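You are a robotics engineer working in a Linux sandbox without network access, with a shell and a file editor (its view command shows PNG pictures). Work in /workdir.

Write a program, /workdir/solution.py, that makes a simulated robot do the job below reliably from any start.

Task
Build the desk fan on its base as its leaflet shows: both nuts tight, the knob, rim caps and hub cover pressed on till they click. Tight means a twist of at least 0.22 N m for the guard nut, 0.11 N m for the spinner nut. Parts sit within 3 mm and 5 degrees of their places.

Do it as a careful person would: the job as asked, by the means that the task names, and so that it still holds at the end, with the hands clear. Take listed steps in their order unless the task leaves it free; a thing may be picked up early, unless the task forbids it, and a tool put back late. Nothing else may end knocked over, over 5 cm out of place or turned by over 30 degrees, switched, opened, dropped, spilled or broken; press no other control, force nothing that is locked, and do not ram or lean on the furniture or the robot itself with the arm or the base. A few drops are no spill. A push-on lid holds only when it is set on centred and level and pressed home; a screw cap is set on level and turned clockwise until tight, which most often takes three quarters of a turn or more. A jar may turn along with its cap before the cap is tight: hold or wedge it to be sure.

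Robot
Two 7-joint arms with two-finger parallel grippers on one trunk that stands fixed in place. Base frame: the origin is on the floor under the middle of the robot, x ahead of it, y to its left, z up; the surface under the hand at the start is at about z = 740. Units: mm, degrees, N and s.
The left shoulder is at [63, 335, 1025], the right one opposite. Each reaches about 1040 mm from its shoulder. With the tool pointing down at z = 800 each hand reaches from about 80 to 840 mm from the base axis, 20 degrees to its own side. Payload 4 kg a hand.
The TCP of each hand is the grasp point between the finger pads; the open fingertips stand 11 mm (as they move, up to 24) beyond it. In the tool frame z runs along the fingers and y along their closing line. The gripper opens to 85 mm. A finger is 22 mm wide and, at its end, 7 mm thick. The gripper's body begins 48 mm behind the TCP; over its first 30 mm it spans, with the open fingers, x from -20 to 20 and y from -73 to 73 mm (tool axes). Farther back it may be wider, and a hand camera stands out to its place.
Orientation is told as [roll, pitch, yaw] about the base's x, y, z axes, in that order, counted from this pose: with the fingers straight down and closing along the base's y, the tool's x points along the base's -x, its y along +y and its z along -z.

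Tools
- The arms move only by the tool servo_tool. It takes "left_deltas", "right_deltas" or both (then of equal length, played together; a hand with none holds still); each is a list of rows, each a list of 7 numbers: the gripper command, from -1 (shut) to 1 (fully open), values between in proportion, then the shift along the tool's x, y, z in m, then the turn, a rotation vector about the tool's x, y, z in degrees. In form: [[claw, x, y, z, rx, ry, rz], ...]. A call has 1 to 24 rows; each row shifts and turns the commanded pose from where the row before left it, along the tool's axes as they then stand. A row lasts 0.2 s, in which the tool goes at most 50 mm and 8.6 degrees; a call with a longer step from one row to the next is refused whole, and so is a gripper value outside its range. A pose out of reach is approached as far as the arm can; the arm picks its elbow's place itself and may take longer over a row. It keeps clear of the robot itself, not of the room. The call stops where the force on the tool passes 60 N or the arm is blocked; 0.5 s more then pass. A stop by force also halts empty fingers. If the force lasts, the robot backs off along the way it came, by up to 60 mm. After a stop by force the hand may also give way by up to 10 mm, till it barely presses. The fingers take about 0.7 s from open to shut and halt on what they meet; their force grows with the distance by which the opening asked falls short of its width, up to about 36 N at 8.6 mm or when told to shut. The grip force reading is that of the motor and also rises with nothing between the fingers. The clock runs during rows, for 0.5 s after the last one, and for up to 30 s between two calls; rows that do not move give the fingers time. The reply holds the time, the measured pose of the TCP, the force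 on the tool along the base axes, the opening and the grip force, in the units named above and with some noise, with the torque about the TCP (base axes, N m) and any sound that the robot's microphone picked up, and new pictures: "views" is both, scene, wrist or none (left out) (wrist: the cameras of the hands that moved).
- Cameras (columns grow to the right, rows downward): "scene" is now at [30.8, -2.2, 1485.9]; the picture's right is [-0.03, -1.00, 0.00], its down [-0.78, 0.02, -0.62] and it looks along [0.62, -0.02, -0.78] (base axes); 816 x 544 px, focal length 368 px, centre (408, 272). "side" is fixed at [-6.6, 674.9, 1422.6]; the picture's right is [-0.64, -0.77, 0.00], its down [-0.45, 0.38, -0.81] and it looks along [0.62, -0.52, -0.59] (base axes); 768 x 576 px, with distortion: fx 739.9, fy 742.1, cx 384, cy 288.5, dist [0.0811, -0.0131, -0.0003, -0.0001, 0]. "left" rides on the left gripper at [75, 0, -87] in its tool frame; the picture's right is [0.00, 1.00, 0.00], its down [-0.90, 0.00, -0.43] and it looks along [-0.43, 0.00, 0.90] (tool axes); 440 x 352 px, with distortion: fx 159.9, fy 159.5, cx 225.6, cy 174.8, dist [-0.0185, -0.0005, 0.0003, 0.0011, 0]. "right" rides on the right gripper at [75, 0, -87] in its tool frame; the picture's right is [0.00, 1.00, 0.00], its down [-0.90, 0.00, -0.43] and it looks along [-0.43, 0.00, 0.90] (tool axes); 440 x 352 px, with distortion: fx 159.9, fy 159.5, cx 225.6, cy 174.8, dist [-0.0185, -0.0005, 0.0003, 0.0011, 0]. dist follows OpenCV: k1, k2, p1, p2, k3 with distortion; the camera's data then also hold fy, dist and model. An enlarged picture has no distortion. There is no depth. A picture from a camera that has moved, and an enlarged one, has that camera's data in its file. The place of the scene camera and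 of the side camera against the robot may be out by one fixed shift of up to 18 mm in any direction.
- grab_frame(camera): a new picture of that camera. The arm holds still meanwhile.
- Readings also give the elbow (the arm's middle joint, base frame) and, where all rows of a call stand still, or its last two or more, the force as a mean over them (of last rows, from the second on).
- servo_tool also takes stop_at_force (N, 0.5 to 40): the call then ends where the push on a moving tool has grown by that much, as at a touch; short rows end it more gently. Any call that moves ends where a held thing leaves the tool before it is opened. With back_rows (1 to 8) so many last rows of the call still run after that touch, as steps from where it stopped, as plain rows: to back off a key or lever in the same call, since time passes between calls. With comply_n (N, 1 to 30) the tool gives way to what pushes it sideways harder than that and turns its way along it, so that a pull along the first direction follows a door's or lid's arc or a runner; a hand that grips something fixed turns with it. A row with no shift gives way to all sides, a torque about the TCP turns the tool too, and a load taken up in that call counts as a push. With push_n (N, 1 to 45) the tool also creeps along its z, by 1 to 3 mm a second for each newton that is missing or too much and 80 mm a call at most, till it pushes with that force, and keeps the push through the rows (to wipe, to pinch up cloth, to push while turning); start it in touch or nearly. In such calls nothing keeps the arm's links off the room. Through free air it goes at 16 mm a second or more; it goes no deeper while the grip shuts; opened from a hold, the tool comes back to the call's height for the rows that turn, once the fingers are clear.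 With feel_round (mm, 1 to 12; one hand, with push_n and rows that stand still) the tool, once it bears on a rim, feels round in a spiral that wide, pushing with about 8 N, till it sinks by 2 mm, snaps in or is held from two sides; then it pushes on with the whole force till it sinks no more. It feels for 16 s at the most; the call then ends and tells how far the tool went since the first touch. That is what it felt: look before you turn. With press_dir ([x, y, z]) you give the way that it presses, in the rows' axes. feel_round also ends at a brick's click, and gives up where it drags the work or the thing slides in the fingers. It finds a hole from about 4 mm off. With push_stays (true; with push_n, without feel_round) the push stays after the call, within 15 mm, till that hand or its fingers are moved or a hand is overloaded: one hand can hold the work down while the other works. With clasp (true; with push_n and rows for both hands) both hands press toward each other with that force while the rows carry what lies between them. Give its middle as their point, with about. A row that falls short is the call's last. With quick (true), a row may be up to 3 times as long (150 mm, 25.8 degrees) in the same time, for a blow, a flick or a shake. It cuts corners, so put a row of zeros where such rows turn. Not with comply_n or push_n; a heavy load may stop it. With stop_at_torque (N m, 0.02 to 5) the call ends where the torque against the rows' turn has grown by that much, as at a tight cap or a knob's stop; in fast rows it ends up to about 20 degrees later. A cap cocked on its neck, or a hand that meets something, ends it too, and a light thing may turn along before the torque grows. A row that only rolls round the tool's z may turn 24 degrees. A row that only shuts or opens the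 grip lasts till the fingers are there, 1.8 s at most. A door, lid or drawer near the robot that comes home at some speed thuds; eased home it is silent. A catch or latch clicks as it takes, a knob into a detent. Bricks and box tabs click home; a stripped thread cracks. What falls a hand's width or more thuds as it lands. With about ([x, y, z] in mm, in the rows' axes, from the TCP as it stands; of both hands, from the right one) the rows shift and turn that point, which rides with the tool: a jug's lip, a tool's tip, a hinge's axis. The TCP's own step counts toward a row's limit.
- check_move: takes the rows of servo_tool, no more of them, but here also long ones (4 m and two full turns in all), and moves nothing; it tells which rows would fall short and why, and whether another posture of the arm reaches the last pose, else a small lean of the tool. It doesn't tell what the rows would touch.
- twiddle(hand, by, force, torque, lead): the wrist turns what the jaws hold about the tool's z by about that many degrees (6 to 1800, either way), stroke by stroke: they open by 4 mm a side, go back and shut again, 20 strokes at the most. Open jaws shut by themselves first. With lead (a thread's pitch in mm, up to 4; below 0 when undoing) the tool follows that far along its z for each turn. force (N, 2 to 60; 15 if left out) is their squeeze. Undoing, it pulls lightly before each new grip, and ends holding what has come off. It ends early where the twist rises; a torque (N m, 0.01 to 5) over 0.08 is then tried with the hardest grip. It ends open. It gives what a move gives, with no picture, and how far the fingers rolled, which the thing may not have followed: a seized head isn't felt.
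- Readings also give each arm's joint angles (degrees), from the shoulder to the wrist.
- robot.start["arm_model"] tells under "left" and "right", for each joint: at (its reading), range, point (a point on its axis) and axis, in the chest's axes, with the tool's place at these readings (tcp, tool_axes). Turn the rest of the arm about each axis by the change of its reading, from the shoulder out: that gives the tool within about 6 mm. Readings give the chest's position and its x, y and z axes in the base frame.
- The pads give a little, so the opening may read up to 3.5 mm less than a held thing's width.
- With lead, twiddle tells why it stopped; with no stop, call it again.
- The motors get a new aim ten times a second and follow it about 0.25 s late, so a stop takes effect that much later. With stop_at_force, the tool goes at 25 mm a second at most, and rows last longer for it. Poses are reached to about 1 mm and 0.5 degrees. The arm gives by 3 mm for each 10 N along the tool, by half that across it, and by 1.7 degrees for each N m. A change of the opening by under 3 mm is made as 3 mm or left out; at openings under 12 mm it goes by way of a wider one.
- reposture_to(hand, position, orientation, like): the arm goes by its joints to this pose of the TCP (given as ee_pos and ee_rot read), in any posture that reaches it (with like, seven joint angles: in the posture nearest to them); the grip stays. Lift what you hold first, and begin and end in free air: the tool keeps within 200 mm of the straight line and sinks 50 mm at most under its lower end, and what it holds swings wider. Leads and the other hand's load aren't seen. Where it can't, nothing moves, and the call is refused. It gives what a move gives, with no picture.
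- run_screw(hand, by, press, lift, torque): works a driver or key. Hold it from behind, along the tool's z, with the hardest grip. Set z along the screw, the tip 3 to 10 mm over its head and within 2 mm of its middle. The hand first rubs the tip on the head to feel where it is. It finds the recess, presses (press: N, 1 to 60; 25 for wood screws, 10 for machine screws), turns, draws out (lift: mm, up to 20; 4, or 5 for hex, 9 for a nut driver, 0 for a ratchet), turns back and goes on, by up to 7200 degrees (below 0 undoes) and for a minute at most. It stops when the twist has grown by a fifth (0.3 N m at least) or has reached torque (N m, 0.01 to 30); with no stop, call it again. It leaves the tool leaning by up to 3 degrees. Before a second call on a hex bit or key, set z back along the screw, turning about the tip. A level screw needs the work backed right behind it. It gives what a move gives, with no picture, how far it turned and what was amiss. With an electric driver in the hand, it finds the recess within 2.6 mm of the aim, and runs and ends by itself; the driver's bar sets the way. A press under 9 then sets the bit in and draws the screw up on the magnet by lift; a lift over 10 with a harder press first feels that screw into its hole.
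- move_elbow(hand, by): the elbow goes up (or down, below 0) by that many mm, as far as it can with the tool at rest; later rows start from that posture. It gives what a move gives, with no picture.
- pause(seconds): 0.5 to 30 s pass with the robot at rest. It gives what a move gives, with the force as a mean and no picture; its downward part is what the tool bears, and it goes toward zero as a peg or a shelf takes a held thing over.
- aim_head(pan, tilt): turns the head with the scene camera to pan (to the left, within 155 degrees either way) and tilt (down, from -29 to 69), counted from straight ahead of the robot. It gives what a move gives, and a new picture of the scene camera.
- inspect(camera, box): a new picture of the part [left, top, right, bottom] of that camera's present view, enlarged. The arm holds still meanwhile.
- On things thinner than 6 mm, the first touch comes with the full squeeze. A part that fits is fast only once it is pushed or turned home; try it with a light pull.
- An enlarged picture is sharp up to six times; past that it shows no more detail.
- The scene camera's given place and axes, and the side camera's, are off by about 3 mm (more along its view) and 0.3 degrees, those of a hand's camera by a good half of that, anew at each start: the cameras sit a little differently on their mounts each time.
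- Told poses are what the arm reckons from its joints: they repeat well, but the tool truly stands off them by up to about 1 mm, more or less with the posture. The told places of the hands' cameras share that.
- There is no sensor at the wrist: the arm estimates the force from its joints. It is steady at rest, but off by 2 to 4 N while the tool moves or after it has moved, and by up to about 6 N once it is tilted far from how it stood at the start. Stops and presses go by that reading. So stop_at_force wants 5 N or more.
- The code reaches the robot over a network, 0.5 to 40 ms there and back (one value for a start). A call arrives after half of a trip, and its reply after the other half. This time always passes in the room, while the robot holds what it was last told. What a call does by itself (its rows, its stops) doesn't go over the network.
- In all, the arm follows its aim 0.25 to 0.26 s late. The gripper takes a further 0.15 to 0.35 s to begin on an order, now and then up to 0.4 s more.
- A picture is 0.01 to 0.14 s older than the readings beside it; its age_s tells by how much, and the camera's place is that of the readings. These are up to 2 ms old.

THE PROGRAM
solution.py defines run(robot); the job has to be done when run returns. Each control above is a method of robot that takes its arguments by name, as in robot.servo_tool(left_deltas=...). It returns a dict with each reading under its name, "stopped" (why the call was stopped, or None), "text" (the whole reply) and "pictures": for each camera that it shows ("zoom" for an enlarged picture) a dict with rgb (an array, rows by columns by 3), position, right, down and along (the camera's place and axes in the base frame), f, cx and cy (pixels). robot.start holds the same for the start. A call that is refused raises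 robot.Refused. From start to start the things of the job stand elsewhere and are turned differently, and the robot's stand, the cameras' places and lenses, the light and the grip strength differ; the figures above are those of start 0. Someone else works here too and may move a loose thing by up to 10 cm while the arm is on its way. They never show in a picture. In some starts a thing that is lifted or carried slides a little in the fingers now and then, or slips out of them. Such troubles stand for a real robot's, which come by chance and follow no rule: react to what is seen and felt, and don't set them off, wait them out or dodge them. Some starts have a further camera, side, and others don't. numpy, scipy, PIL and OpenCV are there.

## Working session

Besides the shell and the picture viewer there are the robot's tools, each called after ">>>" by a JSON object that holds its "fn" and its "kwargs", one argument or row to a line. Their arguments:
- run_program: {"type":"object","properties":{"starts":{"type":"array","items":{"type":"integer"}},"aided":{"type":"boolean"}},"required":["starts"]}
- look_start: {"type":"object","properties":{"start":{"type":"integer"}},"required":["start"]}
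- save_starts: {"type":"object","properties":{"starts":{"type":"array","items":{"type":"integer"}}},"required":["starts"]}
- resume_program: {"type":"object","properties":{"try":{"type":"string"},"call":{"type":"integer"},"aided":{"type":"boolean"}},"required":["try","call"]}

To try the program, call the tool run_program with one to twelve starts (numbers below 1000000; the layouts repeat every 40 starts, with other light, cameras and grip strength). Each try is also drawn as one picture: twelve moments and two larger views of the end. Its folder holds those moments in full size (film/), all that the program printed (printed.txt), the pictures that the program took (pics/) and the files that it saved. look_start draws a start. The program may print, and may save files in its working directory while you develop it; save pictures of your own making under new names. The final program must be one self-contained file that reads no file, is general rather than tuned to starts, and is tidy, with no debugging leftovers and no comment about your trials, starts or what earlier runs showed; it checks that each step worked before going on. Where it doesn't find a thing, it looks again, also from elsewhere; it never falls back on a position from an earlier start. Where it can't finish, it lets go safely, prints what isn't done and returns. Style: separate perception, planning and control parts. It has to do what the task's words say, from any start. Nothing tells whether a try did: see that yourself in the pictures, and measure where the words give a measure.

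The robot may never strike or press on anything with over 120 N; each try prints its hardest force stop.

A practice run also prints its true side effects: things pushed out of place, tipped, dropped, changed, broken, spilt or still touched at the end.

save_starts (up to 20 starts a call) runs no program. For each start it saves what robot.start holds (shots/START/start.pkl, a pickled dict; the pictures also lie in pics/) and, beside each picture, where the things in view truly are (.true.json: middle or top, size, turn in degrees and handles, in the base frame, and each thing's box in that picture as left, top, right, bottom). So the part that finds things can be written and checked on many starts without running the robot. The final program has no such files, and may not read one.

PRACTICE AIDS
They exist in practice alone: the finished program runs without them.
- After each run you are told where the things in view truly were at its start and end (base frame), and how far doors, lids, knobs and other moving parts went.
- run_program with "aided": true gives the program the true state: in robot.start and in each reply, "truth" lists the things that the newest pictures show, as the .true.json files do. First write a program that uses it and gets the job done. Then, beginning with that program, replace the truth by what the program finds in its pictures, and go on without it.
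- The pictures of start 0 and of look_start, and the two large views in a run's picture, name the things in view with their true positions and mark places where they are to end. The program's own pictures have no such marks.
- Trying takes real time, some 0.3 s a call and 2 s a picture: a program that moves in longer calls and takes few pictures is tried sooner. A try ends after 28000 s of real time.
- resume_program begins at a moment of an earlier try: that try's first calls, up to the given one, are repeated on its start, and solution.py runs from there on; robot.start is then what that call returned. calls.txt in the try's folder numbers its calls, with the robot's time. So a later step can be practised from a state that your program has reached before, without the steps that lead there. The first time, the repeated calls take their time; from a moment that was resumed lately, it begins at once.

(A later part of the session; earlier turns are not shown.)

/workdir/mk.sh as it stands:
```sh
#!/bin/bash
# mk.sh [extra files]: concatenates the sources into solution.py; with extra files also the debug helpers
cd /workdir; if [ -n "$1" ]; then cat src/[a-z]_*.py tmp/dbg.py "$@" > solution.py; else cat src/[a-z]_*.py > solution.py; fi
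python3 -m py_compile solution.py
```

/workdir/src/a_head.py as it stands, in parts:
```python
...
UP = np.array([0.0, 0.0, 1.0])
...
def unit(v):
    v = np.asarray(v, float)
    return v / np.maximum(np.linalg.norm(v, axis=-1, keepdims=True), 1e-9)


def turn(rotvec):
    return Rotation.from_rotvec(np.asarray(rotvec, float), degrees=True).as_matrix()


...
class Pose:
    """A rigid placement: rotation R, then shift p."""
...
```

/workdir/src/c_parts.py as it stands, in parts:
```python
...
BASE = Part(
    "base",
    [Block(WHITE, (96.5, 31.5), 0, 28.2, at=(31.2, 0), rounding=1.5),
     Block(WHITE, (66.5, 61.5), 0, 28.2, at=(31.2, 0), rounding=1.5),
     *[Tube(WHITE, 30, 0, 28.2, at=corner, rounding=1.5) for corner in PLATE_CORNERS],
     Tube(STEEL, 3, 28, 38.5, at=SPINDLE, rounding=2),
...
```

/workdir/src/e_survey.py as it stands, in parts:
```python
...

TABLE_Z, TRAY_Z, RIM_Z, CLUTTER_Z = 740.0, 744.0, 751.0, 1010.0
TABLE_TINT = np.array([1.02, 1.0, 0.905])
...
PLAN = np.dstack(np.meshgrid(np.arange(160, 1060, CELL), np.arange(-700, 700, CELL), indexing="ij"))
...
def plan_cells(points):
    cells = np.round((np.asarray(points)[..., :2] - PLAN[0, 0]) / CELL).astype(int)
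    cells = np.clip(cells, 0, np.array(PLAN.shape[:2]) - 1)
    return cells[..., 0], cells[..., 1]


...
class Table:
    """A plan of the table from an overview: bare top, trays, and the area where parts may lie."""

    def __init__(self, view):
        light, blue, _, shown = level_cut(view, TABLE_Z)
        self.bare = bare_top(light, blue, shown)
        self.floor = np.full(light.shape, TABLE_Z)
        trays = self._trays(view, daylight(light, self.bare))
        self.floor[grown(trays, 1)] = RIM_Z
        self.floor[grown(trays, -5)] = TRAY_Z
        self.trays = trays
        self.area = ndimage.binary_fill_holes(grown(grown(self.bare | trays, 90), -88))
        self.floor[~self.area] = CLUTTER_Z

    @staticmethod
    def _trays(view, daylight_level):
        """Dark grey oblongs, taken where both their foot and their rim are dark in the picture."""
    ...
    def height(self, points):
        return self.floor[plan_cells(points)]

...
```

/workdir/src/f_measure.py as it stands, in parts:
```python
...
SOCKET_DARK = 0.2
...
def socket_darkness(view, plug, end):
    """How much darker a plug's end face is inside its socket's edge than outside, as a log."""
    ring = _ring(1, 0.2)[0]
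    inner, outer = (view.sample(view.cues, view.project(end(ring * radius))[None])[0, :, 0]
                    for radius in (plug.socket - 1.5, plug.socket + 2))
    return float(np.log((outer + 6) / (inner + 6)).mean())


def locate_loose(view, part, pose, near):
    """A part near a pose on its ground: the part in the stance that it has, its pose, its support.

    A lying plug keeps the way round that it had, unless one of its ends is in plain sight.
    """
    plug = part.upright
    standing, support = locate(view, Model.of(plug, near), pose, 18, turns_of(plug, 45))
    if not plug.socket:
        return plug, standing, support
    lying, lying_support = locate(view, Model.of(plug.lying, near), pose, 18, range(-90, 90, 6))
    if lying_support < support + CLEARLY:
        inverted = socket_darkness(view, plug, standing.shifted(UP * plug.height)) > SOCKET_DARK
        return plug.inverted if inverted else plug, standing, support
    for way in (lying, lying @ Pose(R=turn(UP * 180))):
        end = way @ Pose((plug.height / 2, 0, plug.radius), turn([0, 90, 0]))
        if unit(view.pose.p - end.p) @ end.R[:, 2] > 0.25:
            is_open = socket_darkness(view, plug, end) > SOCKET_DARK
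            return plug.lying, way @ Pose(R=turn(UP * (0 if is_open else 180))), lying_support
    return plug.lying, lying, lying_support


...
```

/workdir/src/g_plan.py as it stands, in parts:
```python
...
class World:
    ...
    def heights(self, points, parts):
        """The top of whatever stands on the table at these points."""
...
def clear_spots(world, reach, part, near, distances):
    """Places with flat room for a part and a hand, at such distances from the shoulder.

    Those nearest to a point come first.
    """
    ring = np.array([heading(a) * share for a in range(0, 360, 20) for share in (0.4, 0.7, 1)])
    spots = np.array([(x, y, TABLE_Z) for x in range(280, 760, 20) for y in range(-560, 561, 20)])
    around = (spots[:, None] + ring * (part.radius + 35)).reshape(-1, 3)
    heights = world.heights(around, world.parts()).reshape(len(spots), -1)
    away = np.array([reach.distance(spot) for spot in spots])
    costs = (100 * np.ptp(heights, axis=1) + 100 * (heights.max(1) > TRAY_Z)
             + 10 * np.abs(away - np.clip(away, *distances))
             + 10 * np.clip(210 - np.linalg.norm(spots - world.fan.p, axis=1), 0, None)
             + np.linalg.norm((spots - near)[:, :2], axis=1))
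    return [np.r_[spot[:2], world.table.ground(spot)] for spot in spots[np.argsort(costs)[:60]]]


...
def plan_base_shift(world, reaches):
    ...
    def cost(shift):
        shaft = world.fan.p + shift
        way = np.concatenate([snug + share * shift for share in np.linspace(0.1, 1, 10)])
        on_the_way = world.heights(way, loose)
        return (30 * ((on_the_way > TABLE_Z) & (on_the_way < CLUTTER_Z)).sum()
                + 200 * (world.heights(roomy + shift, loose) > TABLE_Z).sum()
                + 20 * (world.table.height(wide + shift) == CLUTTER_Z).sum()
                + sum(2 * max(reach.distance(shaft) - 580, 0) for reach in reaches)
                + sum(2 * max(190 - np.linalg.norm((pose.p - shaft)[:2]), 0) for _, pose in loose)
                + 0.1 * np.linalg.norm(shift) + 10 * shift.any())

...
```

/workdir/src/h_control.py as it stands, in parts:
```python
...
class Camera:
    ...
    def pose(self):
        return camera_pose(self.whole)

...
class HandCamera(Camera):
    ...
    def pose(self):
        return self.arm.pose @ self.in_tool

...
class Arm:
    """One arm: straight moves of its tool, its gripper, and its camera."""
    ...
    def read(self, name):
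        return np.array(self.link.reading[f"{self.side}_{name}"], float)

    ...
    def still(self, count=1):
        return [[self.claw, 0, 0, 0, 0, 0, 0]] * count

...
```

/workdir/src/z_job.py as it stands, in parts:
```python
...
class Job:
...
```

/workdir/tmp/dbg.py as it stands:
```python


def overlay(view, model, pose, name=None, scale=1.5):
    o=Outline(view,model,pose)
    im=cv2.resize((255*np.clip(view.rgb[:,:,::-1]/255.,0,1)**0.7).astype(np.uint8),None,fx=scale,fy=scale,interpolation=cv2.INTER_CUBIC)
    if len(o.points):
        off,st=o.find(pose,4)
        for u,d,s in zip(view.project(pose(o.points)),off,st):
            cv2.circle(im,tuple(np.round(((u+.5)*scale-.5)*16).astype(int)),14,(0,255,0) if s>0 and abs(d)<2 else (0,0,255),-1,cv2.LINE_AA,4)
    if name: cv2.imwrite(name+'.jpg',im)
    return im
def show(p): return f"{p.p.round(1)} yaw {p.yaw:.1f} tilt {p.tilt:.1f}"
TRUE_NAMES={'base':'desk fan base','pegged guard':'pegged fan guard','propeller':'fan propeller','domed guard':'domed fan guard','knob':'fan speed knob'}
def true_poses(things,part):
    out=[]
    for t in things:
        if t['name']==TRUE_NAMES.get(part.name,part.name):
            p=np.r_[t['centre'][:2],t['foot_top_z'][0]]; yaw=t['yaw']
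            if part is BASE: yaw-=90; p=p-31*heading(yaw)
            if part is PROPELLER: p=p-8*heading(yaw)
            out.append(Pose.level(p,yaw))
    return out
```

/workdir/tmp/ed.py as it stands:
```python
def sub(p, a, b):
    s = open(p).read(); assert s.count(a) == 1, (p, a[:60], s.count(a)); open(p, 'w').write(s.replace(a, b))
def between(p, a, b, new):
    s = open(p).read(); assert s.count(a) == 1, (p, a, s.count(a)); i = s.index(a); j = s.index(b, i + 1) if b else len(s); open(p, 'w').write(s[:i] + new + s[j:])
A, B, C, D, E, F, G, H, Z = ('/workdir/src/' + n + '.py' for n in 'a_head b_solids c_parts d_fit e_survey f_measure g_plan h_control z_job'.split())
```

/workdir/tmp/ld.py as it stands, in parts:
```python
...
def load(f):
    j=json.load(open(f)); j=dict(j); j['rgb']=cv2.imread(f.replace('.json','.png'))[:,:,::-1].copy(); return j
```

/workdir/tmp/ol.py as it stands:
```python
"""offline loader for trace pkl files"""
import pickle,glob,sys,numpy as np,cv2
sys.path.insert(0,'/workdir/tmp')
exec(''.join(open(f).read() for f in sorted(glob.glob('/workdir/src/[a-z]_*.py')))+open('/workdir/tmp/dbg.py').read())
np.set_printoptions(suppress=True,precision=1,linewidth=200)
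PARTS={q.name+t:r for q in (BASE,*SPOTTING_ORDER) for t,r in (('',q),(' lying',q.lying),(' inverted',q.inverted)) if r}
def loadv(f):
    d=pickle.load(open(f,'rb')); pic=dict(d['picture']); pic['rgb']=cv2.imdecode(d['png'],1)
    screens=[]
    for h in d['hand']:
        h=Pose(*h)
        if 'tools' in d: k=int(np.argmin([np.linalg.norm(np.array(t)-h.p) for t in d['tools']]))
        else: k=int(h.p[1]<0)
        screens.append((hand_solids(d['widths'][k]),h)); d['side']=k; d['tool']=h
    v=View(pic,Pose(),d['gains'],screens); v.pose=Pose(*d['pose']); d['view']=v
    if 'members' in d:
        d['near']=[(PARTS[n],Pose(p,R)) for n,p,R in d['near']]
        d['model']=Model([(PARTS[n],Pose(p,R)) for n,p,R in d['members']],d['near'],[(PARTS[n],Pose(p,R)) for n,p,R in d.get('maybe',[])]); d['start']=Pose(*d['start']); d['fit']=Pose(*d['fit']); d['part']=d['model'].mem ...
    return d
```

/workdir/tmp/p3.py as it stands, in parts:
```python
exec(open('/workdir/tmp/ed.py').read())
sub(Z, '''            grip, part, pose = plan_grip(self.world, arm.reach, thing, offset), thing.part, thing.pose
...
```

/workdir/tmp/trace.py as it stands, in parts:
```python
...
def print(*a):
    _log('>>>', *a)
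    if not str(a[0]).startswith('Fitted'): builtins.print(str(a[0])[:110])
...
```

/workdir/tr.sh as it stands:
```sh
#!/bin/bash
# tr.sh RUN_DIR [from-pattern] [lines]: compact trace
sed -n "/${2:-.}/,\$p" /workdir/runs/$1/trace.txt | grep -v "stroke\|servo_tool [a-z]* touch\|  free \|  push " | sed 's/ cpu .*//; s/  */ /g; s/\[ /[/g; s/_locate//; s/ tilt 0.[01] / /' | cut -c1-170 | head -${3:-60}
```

View /workdir/tmp/m.png

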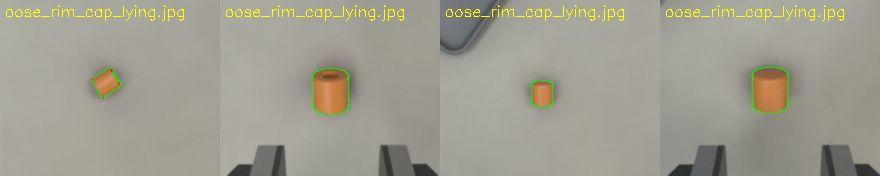

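```bash
cd /workdir && sed -n 86,90p runs/032_start0/calls.txt | cut -c1-260; ./tr.sh 032_start0 "STATE 87" 9; cat > tmp/h8.py <<'EOF'
exec(open('/workdir/tmp/ol.py').read())
for f in sorted(glob.glob('/workdir/runs/032_start*/o*lying.pkl')):
    d=loadv(f); v=d['view']; plug=d['part'].upright; out=[]
    for way in (d['fit'], d['fit'] @ Pose(R=turn(UP*180))):
        end = way @ Pose((plug.height / 2, 0, plug.radius), turn([0, 90, 0]))
        c=unit(v.pose.p - end.p) @ end.R[:, 2]
        if c>0: out.append(f"{'open ' if way is d['fit'] else 'shut '} cos {c:.2f} dark "+' '.join(f"{socket_darkness(v,plug,end@Pose((0,0,dz))):5.2f}" for dz in (-1.5,-1,-.5,0,.5,1,1.5)))
    print(f[14:30],plug.name[:4],*out)
EOF
python3 tmp/h8.py
```

```text
86 168.5 s servo_tool
87 169.6 s servo_tool
88 170.4 s servo_tool
89 175.0 s servo_tool
90 178.5 s servo_tool
[169.6 #87] STATE 87
[169.6 #87] free_hands
[179.2 #91] take right hub cover
[184.6 #93] o014_loose_hub_cover [710.5 -126.4 744. ] yaw -8.4 s 0.95 moved [-1.5 1.6 -0. ] err [-0.5 0.6 -0. ]
[188.2 #95] o015_loose_hub_cover [710.4 -126.3 744. ] yaw 3.0 s 0.93 moved [-0.1 0.1 -0. ] err [-0.6 0.7 -0. ]
[193.6 #97] lowered right touch False at [0.2 0.3 -0.5] F [0.8 -0.6 1. ] foot 
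[195.3 #98] gripped [710.7 -125.9 769.1] [0. 0. -18.2] w 41.9 wrist 136 grasp [0.2 -0. 25.1]
[205.8 #102] servo_tool right None thud | p [366.5 -49.8 980.3] F [0.6 0. 0.9] w 85.2
[205.8 #102] STATE 102
032_start0/o006_ rim  shut  cos 0.10 dark -0.11 -0.06  0.00  0.06  0.06  0.04  0.04
032_start0/o007_ rim  shut  cos 0.38 dark  0.43  0.43  0.23  0.05 -0.09 -0.09  0.01
032_start0/o010_ rim  shut  cos 0.23 dark  0.04  0.07  0.05  0.04  0.07  0.09  0.06
032_start0/o011_ rim  shut  cos 0.38 dark  0.13  0.08  0.03  0.00  0.04  0.11  0.16
032_start0/o025_ knob shut  cos 0.23 dark -0.01 -0.00  0.01  0.00 -0.00 -0.00  0.02
032_start0/o026_ knob shut  cos 0.39 dark  0.01  0.00 -0.01 -0.02 -0.01 -0.00 -0.00
032_start3/o018_ knob
032_start3/o019_ knob open  cos 0.40 dark  0.31  0.48  0.48  0.29  0.13 -0.06 -0.13
032_start3/o020_ knob shut  cos 0.08 dark  0.01  0.01 -0.02 -0.00 -0.01  0.01  0.01
032_start3/o021_ knob
032_start3/o022_ knob
032_start3/o023_ knob
032_start3/o024_ knob
032_start3/o025_ knob
032_start3/o026_ knob
032_start3/o027_ knob
032_start3/o028_ knob
032_start3/o029_ knob
032_start5/o019_ hub  open  cos 0.01 dark  0.02  0.02  0.01 -0.01 -0.04 -0.03 -0.02
032_start5/o029_ spin shut  cos 0.02 dark -0.12 -0.11 -0.06  0.02  0.05  0.03  0.02
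032_start5/o030_ spin open  cos 0.37 dark  0.62  0.80  0.56  0.30 -0.04 -0.16 -0.11
032_start5/o031_ spin shut  cos 0.37 dark -0.01 -0.00  0.00  0.00 -0.00 -0.01 -0.01
032_start7/o008_ rim  shut  cos 0.25 dark  0.04  0.07  0.05  0.03  0.07  0.10  0.07
032_start7/o009_ rim  shut  cos 0.38 dark  0.12  0.07  0.03  0.01  0.05  0.11  0.16
```

```bash
cd /workdir && grep -h "  loose" runs/032_start5/trace.txt | sed -n 2,3p | grep -o "('rim cap'[^)]*)" | tr '\n' ' '; cat > tmp/p4.py <<'EOF'
exec(open('/workdir/tmp/ed.py').read())
sub(F, '''            is_open = socket_darkness(view, plug, end) > SOCKET_DARK
''', '''            is_open = any(socket_darkness(view, plug, end @ Pose(UP * out)) > SOCKET_DARK
                          for out in (-1.25, -0.5, 0.25))
''')
sub(E, "TABLE_Z, TRAY_Z, RIM_Z, CLUTTER_Z = 740.0, 744.0, 751.0, 1010.0", "FLOOR_Z, TABLE_Z, TRAY_Z, RIM_Z, CLUTTER_Z = 0.0, 740.0, 744.0, 751.0, 1010.0")
sub(E, '''        self.floor[~self.area] = CLUTTER_Z
''', '''        self.floor[~self.area] = CLUTTER_Z
        in_front = (np.cumsum(self.area, axis=0) == 0) & self.area.any(0)
        self.floor[in_front & (np.abs(PLAN[..., 1]) < 480)] = FLOOR_Z
''')
sub(E, '''"""A plan of the table from an overview: bare top, trays, and the area where parts may lie."""''', '''"""A plan of the table from an overview: bare top, trays, and the area where parts may lie.

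    Between that area and the robot there is free air; on its other sides anything may stand.
    """''')
sub(G, "(world.heights(roomy + shift, loose) > TABLE_Z)", "(world.heights(roomy + shift, loose) != TABLE_Z)")
sub(G, "20 * (world.table.height(wide + shift) == CLUTTER_Z).sum()", "20 * (~world.table.area[plan_cells(wide + shift)]).sum()")
sub(G, "costs = (100 * np.ptp(heights, axis=1) + 100 * (heights.max(1) > TRAY_Z)", "costs = (100 * np.ptp(heights, axis=1) + 100 * np.abs(heights[:, 0] - TABLE_Z - 2)")
EOF
python3 tmp/p4.py; cat > tmp/h9.py <<'EOF'
exec(open('/workdir/tmp/ol.py').read())
import gzip
ims=[]
for f in ('032_start0/state_87','032_start3/state_*','032_start5/state_95','031_start9/state_*','031_start12/state_*','031_start17/state_*'):
    st=pickle.load(gzip.open(sorted(glob.glob(f'/workdir/runs/{f}.pkl.gz'))[0])); t=st['table']; area=t['area']; fl=t['floor'].copy()
    fl[(np.cumsum(area,0)==0)&area.any(0)&(np.abs(PLAN[...,1])<480)]=0
    im=np.zeros(fl.shape+(3,),np.uint8); im[fl==740]=200; im[fl==744]=120; im[fl==751]=60; im[fl==1010]=(0,0,160); im[fl==0]=(160,90,0); im[t['bare']&(fl==740)]=240
    ims.append(cv2.resize(im[::-1,::-1],None,fx=.5,fy=.5,interpolation=cv2.INTER_NEAREST))
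cv2.imwrite('/workdir/tmp/m.png',np.vstack([np.hstack(ims[:3]),np.hstack(ims[3:])]))
EOF
python3 tmp/h9.py
```

```text
('rim cap', [312.0, 98.0]) ('rim cap', [580.0, 196.0]) ('rim cap', [578.0, 244.0]) ('rim cap', [576.0, 296.0]) ('rim cap', [328.0, 56.0]) ('rim cap', [580.0, 196.0]) ('rim cap', [578.0, 244.0]) ('rim cap', [576.0, 296.0]) 
```

View /workdir/tmp/m.png

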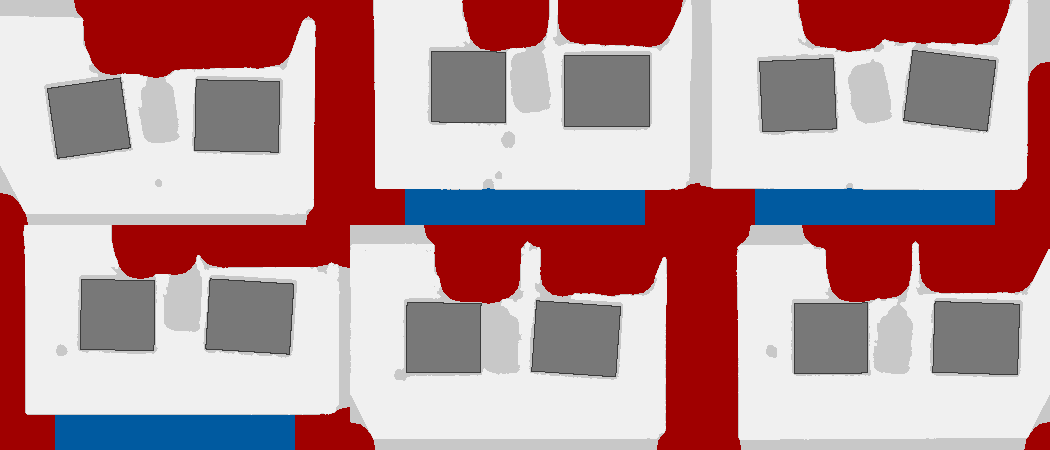

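```bash
cd /workdir; for f in $(grep -l "left the tool" runs/*/trace.txt); do echo $f; grep -B3 "servo_tool.*left the tool" $f | sed 's/ cpu.*//; s/  */ /g' | cut -c1-175; done | head -40
```

```text
runs/029_start14/trace.txt
[ 40.1 #18] lowered left touch False at [-0. 0.3 -0.5] F [-0.1 0.3 1. ] foot 
[ 41.3 #19] gripped [659.2 26.8 868.6] [-0.3 0. 22.6] w 27.7 wrist -120 grasp [ 0.1 0. 128.6]
[ 43.6 #21] (move repeated) left [659. 27.1 878.2] [-0.4 0.1 -0.7] [ 18. 62. -29. 40. 26. 82. 120.]
[ 45.4 #22] servo_tool left stopped in row 7 (left hand): the held thing left the tool; the commanded pose is now the | p [599. 14.7 881.4] F [0. 0.2 0.2] w 0.0
--
[ 954.8 #429] lowered right touch False at [ 0.3 -0.4 -0.4] F [1. 0.6 1.8] foot 
[ 956.7 #430] gripped [ 463.7 -313.9 768.8] [ -0.3 0.1 133.1] w 41.6 wrist -58 grasp [-0.3 0. 24.8]
[ 958.6 #431] set_down right
[ 967.7 #434] servo_tool right stopped in row 14 (right hand): the held thing left the tool; the commanded pose is now th | p [ 521. -299.8 834.3] F [1.4 1.8 5.5] w 0.0
runs/029_start2/trace.txt
[ 763.3 #347] lowered left touch False at [-0.1 0.1 1. ] F [ 1.5 -3.9 -0.3] foot 
[ 764.5 #348] gripped [555. 320. 772.2] [ -0.1 0. 175.2] w 14.7 wrist -4 grasp [ 4.5 0. 28.2]
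[ 766.4 #349] put_on left rim cap
[ 770.7 #351] servo_tool left stopped in row 7 (left hand): the held thing left the tool; the commanded pose is now the thud | p [411.7 110.2 984.5] F [ 0.1 -0.2 1. ] w 0.0
runs/029_start4/trace.txt
[ 592.5 #257] lowered left touch False at [ 0.2 -0.3 -0.4] F [-0.7 2.4 0.1] foot 
[ 593.6 #258] gripped [494.4 212.9 770.8] [ -0.2 0. 165.6] w 14.9 wrist 2 grasp [-4.8 -0. 26.8]
[ 595.5 #259] put_on left rim cap
[ 600.3 #261] servo_tool left stopped in row 14 (left hand): the held thing left the tool; the commanded pose is now the | p [365.4 -38. 984.8] F [-1.6 1.4 -1.8] w 0.0
runs/031_start16/trace.txt
[ 600.7 #242] servo_tool right touch | p [447.2 43.2 944.4] F [0.4 1.2 2.1] w 27.2
[ 602.0 #243] servo_tool right touch | p [447.1 43.1 944.5] F [0.2 0.7 0.7] w 27.2
[ 602.0 #243] lowered right touch True at [ 0.4 -0. 11.2] F [0.2 0.7 0.7] foot [447.4 42. 144.4]
[ 605.8 #244] servo_tool right stopped in row 2 (right hand): the held thing left the tool; the commanded pose is now the | p [445.7 44.8 946.4] F [0.4 0.6 0.4] w 0.0
```

```bash
cd /workdir && cat > tmp/inject.py <<'EOF'

# ---- emulated slips (development only)
_I = dict(rows=None, done=set(), rng=None, chance=0.3)
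_take0 = Job.take
def _take(self, arm, thing, *a):
    _take0(self, arm, thing, *a)
    if _I['rng'] is None: _I['rng'] = np.random.default_rng(int(abs(self.link.robot.start['left_ee_pos'][0]) * 10) + SALT)
    key = (len(self.steps), thing.part is BASE); _I['rows'] = None
    if key not in _I['done'] and thing.part is not BASE:
        _I['done'].add(key); u, n = _I['rng'].random(), int(_I['rng'].integers(4, 34))
        if u < _I['chance']: _I['rows'] = n
Job.take = _take
_play1 = Arm.play
def _play2(self, rows, **o):
    if not self.held or _I['rows'] is None or o: return _play1(self, rows, **o)
    if len(rows) <= _I['rows']:
        _I['rows'] -= len(rows); return _play1(self, rows, **o)
    n, _I['rows'] = _I['rows'], None
    rows = [list(r) for r in rows[:n + 3]]
    for r in rows[n:]: r[0] = min(1.0, (self.held.width + 25) / 42.5 - 1)
    _play1(self, rows + [[rows[-1][0], 0, 0, 0, 0, 0, 0]] * 2 + self.still(2))
    print(f'DROPPED {self.held.name} at {self.pose.p.round()}')
    return 'the held thing left the tool (emulated)'
Arm.play = _play2
EOF
echo "SALT = 0" > tmp/salt.py; ./mk.sh tmp/trace.py tmp/inject.py tmp/salt.py
```

```text
(no output)
```

>>> {"fn": "run_program", "kwargs": {
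  "starts": [9,16,19,21,22,23,24,36],
  "aided": true
}}

```text
start 9: the program ran to its end; ended at 271 s after 170 calls; force stops 0; side effects: none; picture: runs/033_start9/film.png
truly, at the start (base frame, mm): desk fan base middle [741.0, -37.0, 818.0], turned -92.0 degrees; pegged fan guard middle [732.0, 187.0, 770.0], turned -91.0 degrees; fan propeller middle [647.0, -220.0, 757.0], turned -94.0 degrees; domed fan guard middle [735.0, -375.0, 767.0], turned -94.0 degrees; guard nut middle [789.0, 326.0, 750.0], turned -91.0 degrees; spinner nut middle [719.0, 327.0, 751.0], turned -91.0 degrees; rim cap middle [601.0, 274.0, 751.0], turned -91.0 degrees; rim cap middle [600.0, 224.0, 751.0], turned -91.0 degrees; rim cap middle [600.0, 174.0, 751.0], turned -91.0 degrees; rim cap middle [599.0, 124.0, 751.0], turned -91.0 degrees; hub cover middle [601.0, -343.0, 752.0], turned -120.0 degrees; fan speed knob middle [557.0, 446.0, 748.0], turned 80.0 degrees; fan blade tray middle [697.0, -301.0, 745.0], turned -94.0 degrees; fan nuts tray middle [703.0, 228.0, 745.0], turned -91.0 degrees
truly, at the end (base frame, mm): desk fan base middle [753.0, -34.0, 818.0], turned -92.0 degrees; pegged fan guard middle [732.0, 187.0, 770.0], turned -91.0 degrees; fan propeller middle [647.0, -220.0, 757.0], turned -94.0 degrees; domed fan guard middle [735.0, -375.0, 767.0], turned -94.0 degrees; guard nut middle [789.0, 326.0, 750.0], turned -91.0 degrees; spinner nut middle [719.0, 327.0, 751.0], turned -91.0 degrees; rim cap middle [601.0, 274.0, 751.0], turned -91.0 degrees; rim cap middle [600.0, 224.0, 751.0], turned -91.0 degrees; rim cap middle [600.0, 174.0, 751.0], turned -91.0 degrees; rim cap middle [599.0, 124.0, 751.0], turned -91.0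 degrees; hub cover middle [601.0, -343.0, 752.0], turned -120.0 degrees; fan speed knob middle [557.0, 446.0, 748.0], turned 80.0 degrees; stock card middle [190.0, -667.0, 851.0], turned -176.0 degrees
Trouble: the right arm does not reach [766. -40. 880.].
Trouble: the right arm does not reach [768. -40. 880.].
Trouble: the right arm does not reach [769. -40. 880.].
Trouble: the right arm does not reach [773. -39. 880.].
Trouble: the right arm does not reach [773. -39. 880.].
Trouble: the right arm does not reach [773. -39. 880.].
Trouble: the right arm does not reach [774. -39. 880.].
Trouble: the right arm does not reach [776. -38. 880.].
Not done: knob, pegged guard, guard nut, propeller, spinner nut, domed guard, rim cap, rim cap, rim cap, rim c

start 16: the program ran to its end; ended at 1003 s after 491 calls; force stops 0; side effects: none; picture: runs/033_start16/film.png
truly, at the start (base frame, mm): desk fan base middle [621.0, 90.0, 818.0], turned -90.0 degrees; pegged fan guard middle [631.0, 294.0, 770.0], turned -87.0 degrees; fan propeller middle [549.0, -133.0, 757.0], turned -94.0 degrees; domed fan guard middle [636.0, -288.0, 767.0], turned -94.0 degrees; guard nut middle [679.0, 436.0, 750.0], turned -87.0 degrees; spinner nut middle [609.0, 433.0, 751.0], turned -87.0 degrees; rim cap middle [495.0, 373.0, 751.0], turned -87.0 degrees; rim cap middle [497.0, 323.0, 751.0], turned -87.0 degrees; rim cap middle [500.0, 273.0, 751.0], turned -87.0 degrees; rim cap middle [502.0, 223.0, 751.0], turned -87.0 degrees; hub cover middle [507.0, -241.0, 752.0], turned -106.0 degrees; fan speed knob middle [504.0, 456.0, 752.0], turned -88.0 degrees; fan blade tray middle [598.0, -214.0, 745.0], turned -94.0 degrees; fan nuts tray middle [599.0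, 332.0, 745.0], turned -87.0 degrees
truly, at the end (base frame, mm): desk fan base middle [415.0, 43.0, 818.0], turned -91.0 degrees; pegged fan guard middle [446.0, 42.0, 866.0], turned -91.0 degrees; fan propeller middle [449.0, 35.0, 874.0], turned -67.0 degrees; domed fan guard middle [446.0, 42.0, 899.0], turned -91.0 degrees; guard nut middle [446.0, 42.0, 851.0], turned -135.0 degrees; spinner nut middle [446.0, 42.0, 895.0], turned -128.0 degrees; rim cap middle [383.0, 107.0, 890.0], turned -137.0 degrees; rim cap middle [511.0, 105.0, 890.0], turned -44.0 degrees; rim cap middle [508.0, -23.0, 890.0], turned -127.0 degrees; rim cap middle [381.0, -21.0, 890.0], turned 145.0 degrees; hub cover middle [446.0, 42.0, 919.0], turned -67.0 degrees; fan speed knob middle [341.0, 45.0, 776.0], turned 139.0 degrees; stock card middle [90.0, -567.0, 851.0], turned -176.0 degrees; fan nuts tray middle [599.0, 332.0, 745.0], turned -87.0 degrees
DROPPED pegged guard at [627. 374. 985.]
Trouble: the left arm was stopped: the held thing left the tool (emulated).
DROPPED guard nut at [678. 437. 985.]
Trouble: the left arm was stopped: the held thing left the tool (emulated).
DROPPED domed guard at [ 636. -289.  985.]
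Trouble: the right arm was stopped: the held thing left the tool (emulated).
DROPPED rim cap at [513. -27. 941.]
Trouble: the left arm was stopped: the held thing left the tool (emulated).
Trouble: the rim cap is not where it was.

start 19: the program ran to its end; ended at 697 s after 364 calls; force stops 0; side effects: none; picture: runs/033_start19/film.png
truly, at the start (base frame, mm): desk fan base middle [554.0, 15.0, 818.0], turned 91.0 degrees; pegged fan guard middle [607.0, 217.0, 770.0], turned -88.0 degrees; fan propeller middle [536.0, -207.0, 757.0], turned -85.0 degrees; domed fan guard middle [646.0, -347.0, 767.0], turned -85.0 degrees; guard nut middle [657.0, 359.0, 750.0], turned -88.0 degrees; spinner nut middle [587.0, 357.0, 751.0], turned -88.0 degrees; rim cap middle [472.0, 297.0, 751.0], turned -88.0 degrees; rim cap middle [473.0, 247.0, 751.0], turned -88.0 degrees; rim cap middle [475.0, 197.0, 751.0], turned -88.0 degrees; rim cap middle [477.0, 147.0, 751.0], turned -88.0 degrees; hub cover middle [495.0, -328.0, 752.0], turned 59.0 degrees; fan speed knob middle [507.0, 461.0, 748.0], turned 118.0 degrees; fan nuts tray middle [575.0, 256.0, 745.0], turned -88.0 degrees; fan blade tray middle [597.0, -279.0, 745.0], turned -85.0 degrees; teal t-shirt middle [864.0, 143.0, 788.0], its own corners (two of the hem, then the upper outer ends) [[770.0, 134.0, 749.0], [874.0, 162.0, 746.0], [783.0, 14.0, 756.0], [795.0, 202.0, 745.0]], the middle of its top edge [974.0, 110.0, 749.0], 12% lying open
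truly, at the end (base frame, mm): desk fan base middle [455.0, -41.0, 818.0], turned 91.0 degrees; pegged fan guard middle [424.0, -42.0, 866.0], turned -89.0 degrees; fan propeller middle [536.0, -207.0, 757.0], turned -85.0 degrees; domed fan guard middle [646.0, -347.0, 767.0], turned -85.0 degrees; guard nut middle [551.0, 90.0, 753.0], turned -123.0 degrees; spinner nut middle [587.0, 357.0, 751.0], turned -88.0 degrees; rim cap middle [472.0, 297.0, 751.0], turned -88.0 degrees; rim cap middle [473.0, 247.0, 751.0], turned -88.0 degrees; rim cap middle [475.0, 197.0, 751.0], turned -88.0 degrees; rim cap middle [477.0, 147.0, 751.0], turned -88.0 degrees; hub cover middle [495.0, -328.0, 752.0], turned 59.0 degrees; fan speed knob middle [529.0, -39.0, 776.0], turned 55.0 degrees; stock card middle [90.0, -617.0, 851.0], turned -176.0 degrees; fan blade tray middle [597.0, -279.0, 745.0], turned -85.0 degrees; fan nuts tray middle [575.0, 256.0, 745.0], turned -88.0 degrees
DROPPED knob at [530. -39. 896.]
Trouble: the left arm was stopped: the held thing left the tool (emulated).
DROPPED pegged guard at [396. -91. 984.]
Trouble: the left arm was stopped: the held thing left the tool (emulated).
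Trouble: the fingers met something on their way to the guard nut.
DROPPED guard nut at [475.  27. 984.]
Trouble: the left arm was stopped: the held thing left the tool (emulated).
Trouble: the guard nut is not where it was.
Trouble: the guard nut is not where it was.
Trouble: the guard nut is not where it was.
Trouble: the guard nut is not where it was.
Trouble: the guard nut is not where it was.
Trouble: the guard nut is not where it was.
Not done: guard nut, propeller, spinner nut, domed guard, rim cap, rim cap, rim cap, rim cap, hub cover.

start 21: the program ran to its end; ended at 1198 s after 596 calls; force stops 0; side effects: none; picture: runs/033_start21/film.png
truly, at the start (base frame, mm): desk fan base middle [667.0, 20.0, 818.0], turned -105.0 degrees; pegged fan guard middle [669.0, 284.0, 770.0], turned -85.0 degrees; fan propeller middle [594.0, -198.0, 757.0], turned -87.0 degrees; domed fan guard middle [699.0, -342.0, 767.0], turned -87.0 degrees; guard nut middle [710.0, 429.0, 750.0], turned -85.0 degrees; spinner nut middle [640.0, 422.0, 751.0], turned -85.0 degrees; rim cap middle [529.0, 356.0, 751.0], turned -85.0 degrees; rim cap middle [534.0, 307.0, 751.0], turned -85.0 degrees; rim cap middle [539.0, 257.0, 751.0], turned -85.0 degrees; rim cap middle [544.0, 207.0, 751.0], turned -85.0 degrees; hub cover middle [566.0, -328.0, 752.0], turned 50.0 degrees; fan speed knob middle [555.0, 438.0, 752.0], turned -150.0 degrees; fan nuts tray middle [635.0, 321.0, 745.0], turned -85.0 degrees; fan blade tray middle [653.0, -272.0, 745.0], turned -87.0 degrees
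truly, at the end (base frame, mm): desk fan base middle [502.0, 7.0, 818.0], turned -104.0 degrees; pegged fan guard middle [532.0, 0.0, 866.0], turned -104.0 degrees; fan propeller middle [535.0, -8.0, 874.0], turned -70.0 degrees; domed fan guard middle [532.0, 0.0, 899.0], turned -14.0 degrees; guard nut middle [532.0, 0.0, 851.0], turned -129.0 degrees; spinner nut middle [532.0, 0.0, 895.0], turned -119.0 degrees; rim cap middle [485.0, 77.0, 890.0], turned -158.0 degrees; rim cap middle [609.0, 46.0, 890.0], turned -58.0 degrees; rim cap middle [579.0, -77.0, 890.0], turned -134.0 degrees; rim cap middle [455.0, -47.0, 890.0], turned -46.0 degrees; hub cover middle [532.0, 0.0, 919.0], turned 81.0 degrees; fan speed knob middle [430.0, 26.0, 776.0], turned 141.0 degrees; stock card middle [140.0, -617.0, 851.0], turned -176.0 degrees; fan nuts tray middle [635.0, 321.0, 745.0], turned -85.0 degrees
DROPPED knob at [470. 164. 985.]
Trouble: the left arm was stopped: the held thing left the tool (emulated).
Trouble: the fingers did not get the knob.
DROPPED pegged guard at [491. -41. 985.]
Trouble: the left arm was stopped: the held thing left the tool (emulated).
DROPPED guard nut at [709. 428. 986.]
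Trouble: the left arm was stopped: the held thing left the tool (emulated).
DROPPED rim cap at [493. 151. 985.]
Trouble: the left arm was stopped: the held thing left the tool (emulated).
DROPPED hub cover at [ 565. -328.  840.]
Trouble: the right arm was stopped: the held thing left the tool (emulated).

start 22: the program ran to its end; ended at 663 s after 376 calls; force stops 0; side effects: dfan rotor is still touched; picture: runs/033_start22/film.png
truly, at the start (base frame, mm): desk fan base middle [613.0, -87.0, 818.0], turned -98.0 degrees; pegged fan guard middle [641.0, 135.0, 770.0], turned -90.0 degrees; fan propeller middle [544.0, -286.0, 757.0], turned -93.0 degrees; domed fan guard middle [634.0, -440.0, 767.0], turned -93.0 degrees; guard nut middle [696.0, 275.0, 750.0], turned -90.0 degrees; spinner nut middle [626.0, 275.0, 751.0], turned -90.0 degrees; rim cap middle [509.0, 220.0, 751.0], turned -90.0 degrees; rim cap middle [509.0, 170.0, 751.0], turned -90.0 degrees; rim cap middle [509.0, 120.0, 751.0], turned -90.0 degrees; rim cap middle [509.0, 70.0, 751.0], turned -90.0 degrees; hub cover middle [706.0, -289.0, 752.0], turned -18.0 degrees; fan speed knob middle [390.0, 293.0, 748.0], turned 156.0 degrees; fan nuts tray middle [611.0, 175.0, 745.0], turned -90.0 degrees; fan blade tray middle [595.0, -366.0, 745.0], turned -93.0 degrees
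truly, at the end (base frame, mm): desk fan base middle [394.0, -96.0, 818.0], turned -98.0 degrees; pegged fan guard middle [425.0, -100.0, 866.0], turned -98.0 degrees; fan propeller middle [182.0, 17.0, 736.0], turned -145.0 degrees; domed fan guard middle [634.0, -440.0, 767.0], turned -93.0 degrees; guard nut middle [425.0, -100.0, 851.0], turned -129.0 degrees; spinner nut middle [626.0, 275.0, 751.0], turned -90.0 degrees; rim cap middle [509.0, 220.0, 751.0], turned -90.0 degrees; rim cap middle [509.0, 170.0, 751.0], turned -90.0 degrees; rim cap middle [509.0, 120.0, 751.0], turned -90.0 degrees; rim cap middle [509.0, 70.0, 751.0], turned -90.0 degrees; hub cover middle [706.0, -289.0, 752.0], turned -18.0 degrees; fan speed knob middle [321.0, -86.0, 776.0], turned 110.0 degrees; fan blade tray middle [595.0, -366.0, 745.0], turned -93.0 degrees
DROPPED propeller at [340. -39. 986.]
Trouble: the right arm was stopped: the held thing left the tool (emulated).
Trouble: no propeller is in sight.
Trouble: no propeller is in sight.
Trouble: the propeller is not on its seat.
Trouble: no propeller is in sight.
Trouble: no propeller is in sight.
Trouble: no propeller is in sight.
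Trouble: the propeller is not on its seat.
Not done: propeller, spinner nut, domed guard, rim cap, rim cap, rim cap, rim cap, hub cover.

start 23: the program ran to its end; ended at 1154 s after 598 calls; force stops 0; side effects: none; picture: runs/033_start23/film.png
truly, at the start (base frame, mm): desk fan base middle [611.0, -31.0, 818.0], turned 81.0 degrees; pegged fan guard middle [614.0, 193.0, 770.0], turned -89.0 degrees; fan propeller middle [570.0, -234.0, 757.0], turned 75.0 degrees; domed fan guard middle [644.0, -411.0, 767.0], turned -91.0 degrees; guard nut middle [666.0, 335.0, 750.0], turned -89.0 degrees; spinner nut middle [596.0, 333.0, 751.0], turned -89.0 degrees; rim cap middle [480.0, 276.0, 751.0], turned -89.0 degrees; rim cap middle [482.0, 226.0, 751.0], turned -89.0 degrees; rim cap middle [483.0, 176.0, 751.0], turned -89.0 degrees; rim cap middle [484.0, 126.0, 751.0], turned -89.0 degrees; hub cover middle [518.0, -404.0, 752.0], turned 102.0 degrees; fan speed knob middle [463.0, 434.0, 748.0], turned -61.0 degrees; fan nuts tray middle [583.0, 233.0, 745.0], turned -89.0 degrees; fan blade tray middle [603.0, -338.0, 745.0], turned -91.0 degrees
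truly, at the end (base frame, mm): desk fan base middle [504.0, -70.0, 818.0], turned 80.0 degrees; pegged fan guard middle [474.0, -65.0, 866.0], turned -100.0 degrees; fan propeller middle [472.0, -57.0, 874.0], turned 103.0 degrees; domed fan guard middle [473.0, -64.0, 899.0], turned -10.0 degrees; guard nut middle [474.0, -65.0, 851.0], turned -121.0 degrees; spinner nut middle [474.0, -65.0, 895.0], turned -122.0 degrees; rim cap middle [480.0, 276.0, 751.0], turned -89.0 degrees; rim cap middle [220.0, -224.0, 748.0], turned 100.0 degrees; rim cap middle [421.0, 9.0, 890.0], turned -128.0 degrees; rim cap middle [547.0, -12.0, 890.0], turned -23.0 degrees; hub cover middle [518.0, -404.0, 752.0], turned 102.0 degrees; fan speed knob middle [577.0, -82.0, 776.0], turned -116.0 degrees; fan blade tray middle [603.0, -338.0, 745.0], turned -91.0 degrees; stock card middle [90.0, -667.0, 851.0], turned -176.0 degrees
DROPPED guard nut at [666. 335. 841.]
Trouble: the left arm was stopped: the held thing left the tool (emulated).
DROPPED domed guard at [ 643. -411.  984.]
Trouble: the right arm was stopped: the held thing left the tool (emulated).
DROPPED rim cap at [478. 177. 985.]
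Trouble: the left arm was stopped: the held thing left the tool (emulated).
DROPPED rim cap at [ 394. -120.  984.]
Trouble: the left arm was stopped: the held thing left the tool (emulated).
Trouble: the fingers met something on their way to the rim cap.
Trouble: the right arm does not reach [ 214. -226.  840.].
Trouble: the right arm does not reach [ 214. -226.  840.].
Trouble: the fingers met something on their way to the rim cap.
Trouble: the fingers met something on their way to the rim cap.
Trouble: the fingers met something on their way to the rim cap.
Trouble: the fingers met something on their way to the rim cap.
Not done: rim cap, rim cap, hub cover.

start 24: the program ran to its end; ended at 835 s after 402 calls; force stops 0; side effects: none; picture: runs/033_start24/film.png
truly, at the start (base frame, mm): desk fan base middle [671.0, -86.0, 818.0], turned -87.0 degrees; pegged fan guard middle [691.0, 135.0, 770.0], turned -90.0 degrees; fan propeller middle [451.0, -230.0, 753.0], turned -151.0 degrees; domed fan guard middle [716.0, -458.0, 767.0], turned 175.0 degrees; guard nut middle [746.0, 275.0, 750.0], turned -90.0 degrees; spinner nut middle [676.0, 275.0, 751.0], turned -90.0 degrees; rim cap middle [559.0, 220.0, 751.0], turned -90.0 degrees; rim cap middle [559.0, 170.0, 751.0], turned -90.0 degrees; rim cap middle [559.0, 120.0, 751.0], turned -90.0 degrees; rim cap middle [559.0, 70.0, 751.0], turned -90.0 degrees; hub cover middle [770.0, -273.0, 752.0], turned 139.0 degrees; fan speed knob middle [517.0, 367.0, 748.0], turned 154.0 degrees; fan nuts tray middle [661.0, 175.0, 745.0], turned -90.0 degrees; fan blade tray middle [661.0, -384.0, 745.0], turned -92.0 degrees
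truly, at the end (base frame, mm): desk fan base middle [385.0, -45.0, 818.0], turned -87.0 degrees; pegged fan guard middle [416.0, -44.0, 866.0], turned -86.0 degrees; fan propeller middle [411.0, -49.0, 874.0], turned -130.0 degrees; domed fan guard middle [416.0, -43.0, 899.0], turned -86.0 degrees; guard nut middle [416.0, -43.0, 851.0], turned -141.0 degrees; spinner nut middle [416.0, -43.0, 895.0], turned -119.0 degrees; rim cap middle [348.0, 16.0, 890.0], turned -115.0 degrees; rim cap middle [475.0, 24.0, 890.0], turned -15.0 degrees; rim cap middle [483.0, -103.0, 890.0], turned -109.0 degrees; rim cap middle [356.0, -111.0, 890.0], turned 170.0 degrees; hub cover middle [416.0, -43.0, 919.0], turned 34.0 degrees; fan speed knob middle [311.0, -49.0, 776.0], turned 113.0 degrees; stock card middle [140.0, -717.0, 851.0], turned -176.0 degrees; fan blade tray middle [661.0, -384.0, 745.0], turned -92.0 degrees
DROPPED knob at [312. -50. 986.]
Trouble: the left arm was stopped: the held thing left the tool (emulated).
DROPPED domed guard at [416. -44. 985.]
Trouble: the right arm was stopped: the held thing left the tool (emulated).

start 36: the program ran to its end; ended at 796 s after 358 calls; force stops 0; side effects: none; picture: runs/033_start36/film.png
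truly, at the start (base frame, mm): desk fan base middle [641.0, 66.0, 818.0], turned -95.0 degrees; pegged fan guard middle [641.0, 285.0, 770.0], turned -90.0 degrees; fan propeller middle [535.0, -165.0, 757.0], turned -87.0 degrees; domed fan guard middle [641.0, -309.0, 767.0], turned -87.0 degrees; guard nut middle [696.0, 425.0, 750.0], turned -90.0 degrees; spinner nut middle [626.0, 425.0, 751.0], turned -90.0 degrees; rim cap middle [509.0, 370.0, 751.0], turned -90.0 degrees; rim cap middle [509.0, 320.0, 751.0], turned -90.0 degrees; rim cap middle [509.0, 270.0, 751.0], turned -90.0 degrees; rim cap middle [509.0, 220.0, 751.0], turned -90.0 degrees; hub cover middle [482.0, -361.0, 752.0], turned -9.0 degrees; fan speed knob middle [476.0, 538.0, 748.0], turned -134.0 degrees; fan blade tray middle [594.0, -239.0, 745.0], turned -87.0 degrees; fan nuts tray middle [611.0, 325.0, 745.0], turned -90.0 degrees
truly, at the end (base frame, mm): desk fan base middle [451.0, 31.0, 818.0], turned -95.0 degrees; pegged fan guard middle [481.0, 29.0, 866.0], turned -95.0 degrees; fan propeller middle [485.0, 21.0, 874.0], turned -66.0 degrees; domed fan guard middle [536.0, -205.0, 767.0], turned 99.0 degrees; guard nut middle [482.0, 28.0, 851.0], turned -135.0 degrees; spinner nut middle [482.0, 28.0, 895.0], turned -138.0 degrees; rim cap middle [509.0, 370.0, 751.0], turned -90.0 degrees; rim cap middle [509.0, 320.0, 751.0], turned -90.0 degrees; rim cap middle [509.0, 270.0, 751.0], turned -90.0 degrees; rim cap middle [509.0, 220.0, 751.0], turned -90.0 degrees; hub cover middle [482.0, -361.0, 752.0], turned -9.0 degrees; fan speed knob middle [377.0, 37.0, 776.0], turned 144.0 degrees; stock card middle [90.0, -567.0, 851.0], turned -176.0 degrees; fan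 nuts tray middle [611.0, 325.0, 745.0], turned -90.0 degrees
DROPPED pegged guard at [641. 364. 850.]
Trouble: the left arm was stopped: the held thing left the tool (emulated).
DROPPED domed guard at [531. -94. 984.]
Trouble: the right arm was stopped: the held thing left the tool (emulated).
Trouble: the domed guard is not where it was.
Trouble: the domed guard is not where it was.
Trouble: the domed guard is not where it was.
Trouble: the domed guard is not where it was.
Trouble: the domed guard is not where it was.
Trouble: the domed guard is not where it was.
Trouble: the domed guard is not where it was.
Not done: domed guard, rim cap, rim cap, rim cap, rim cap, hub cover.
```

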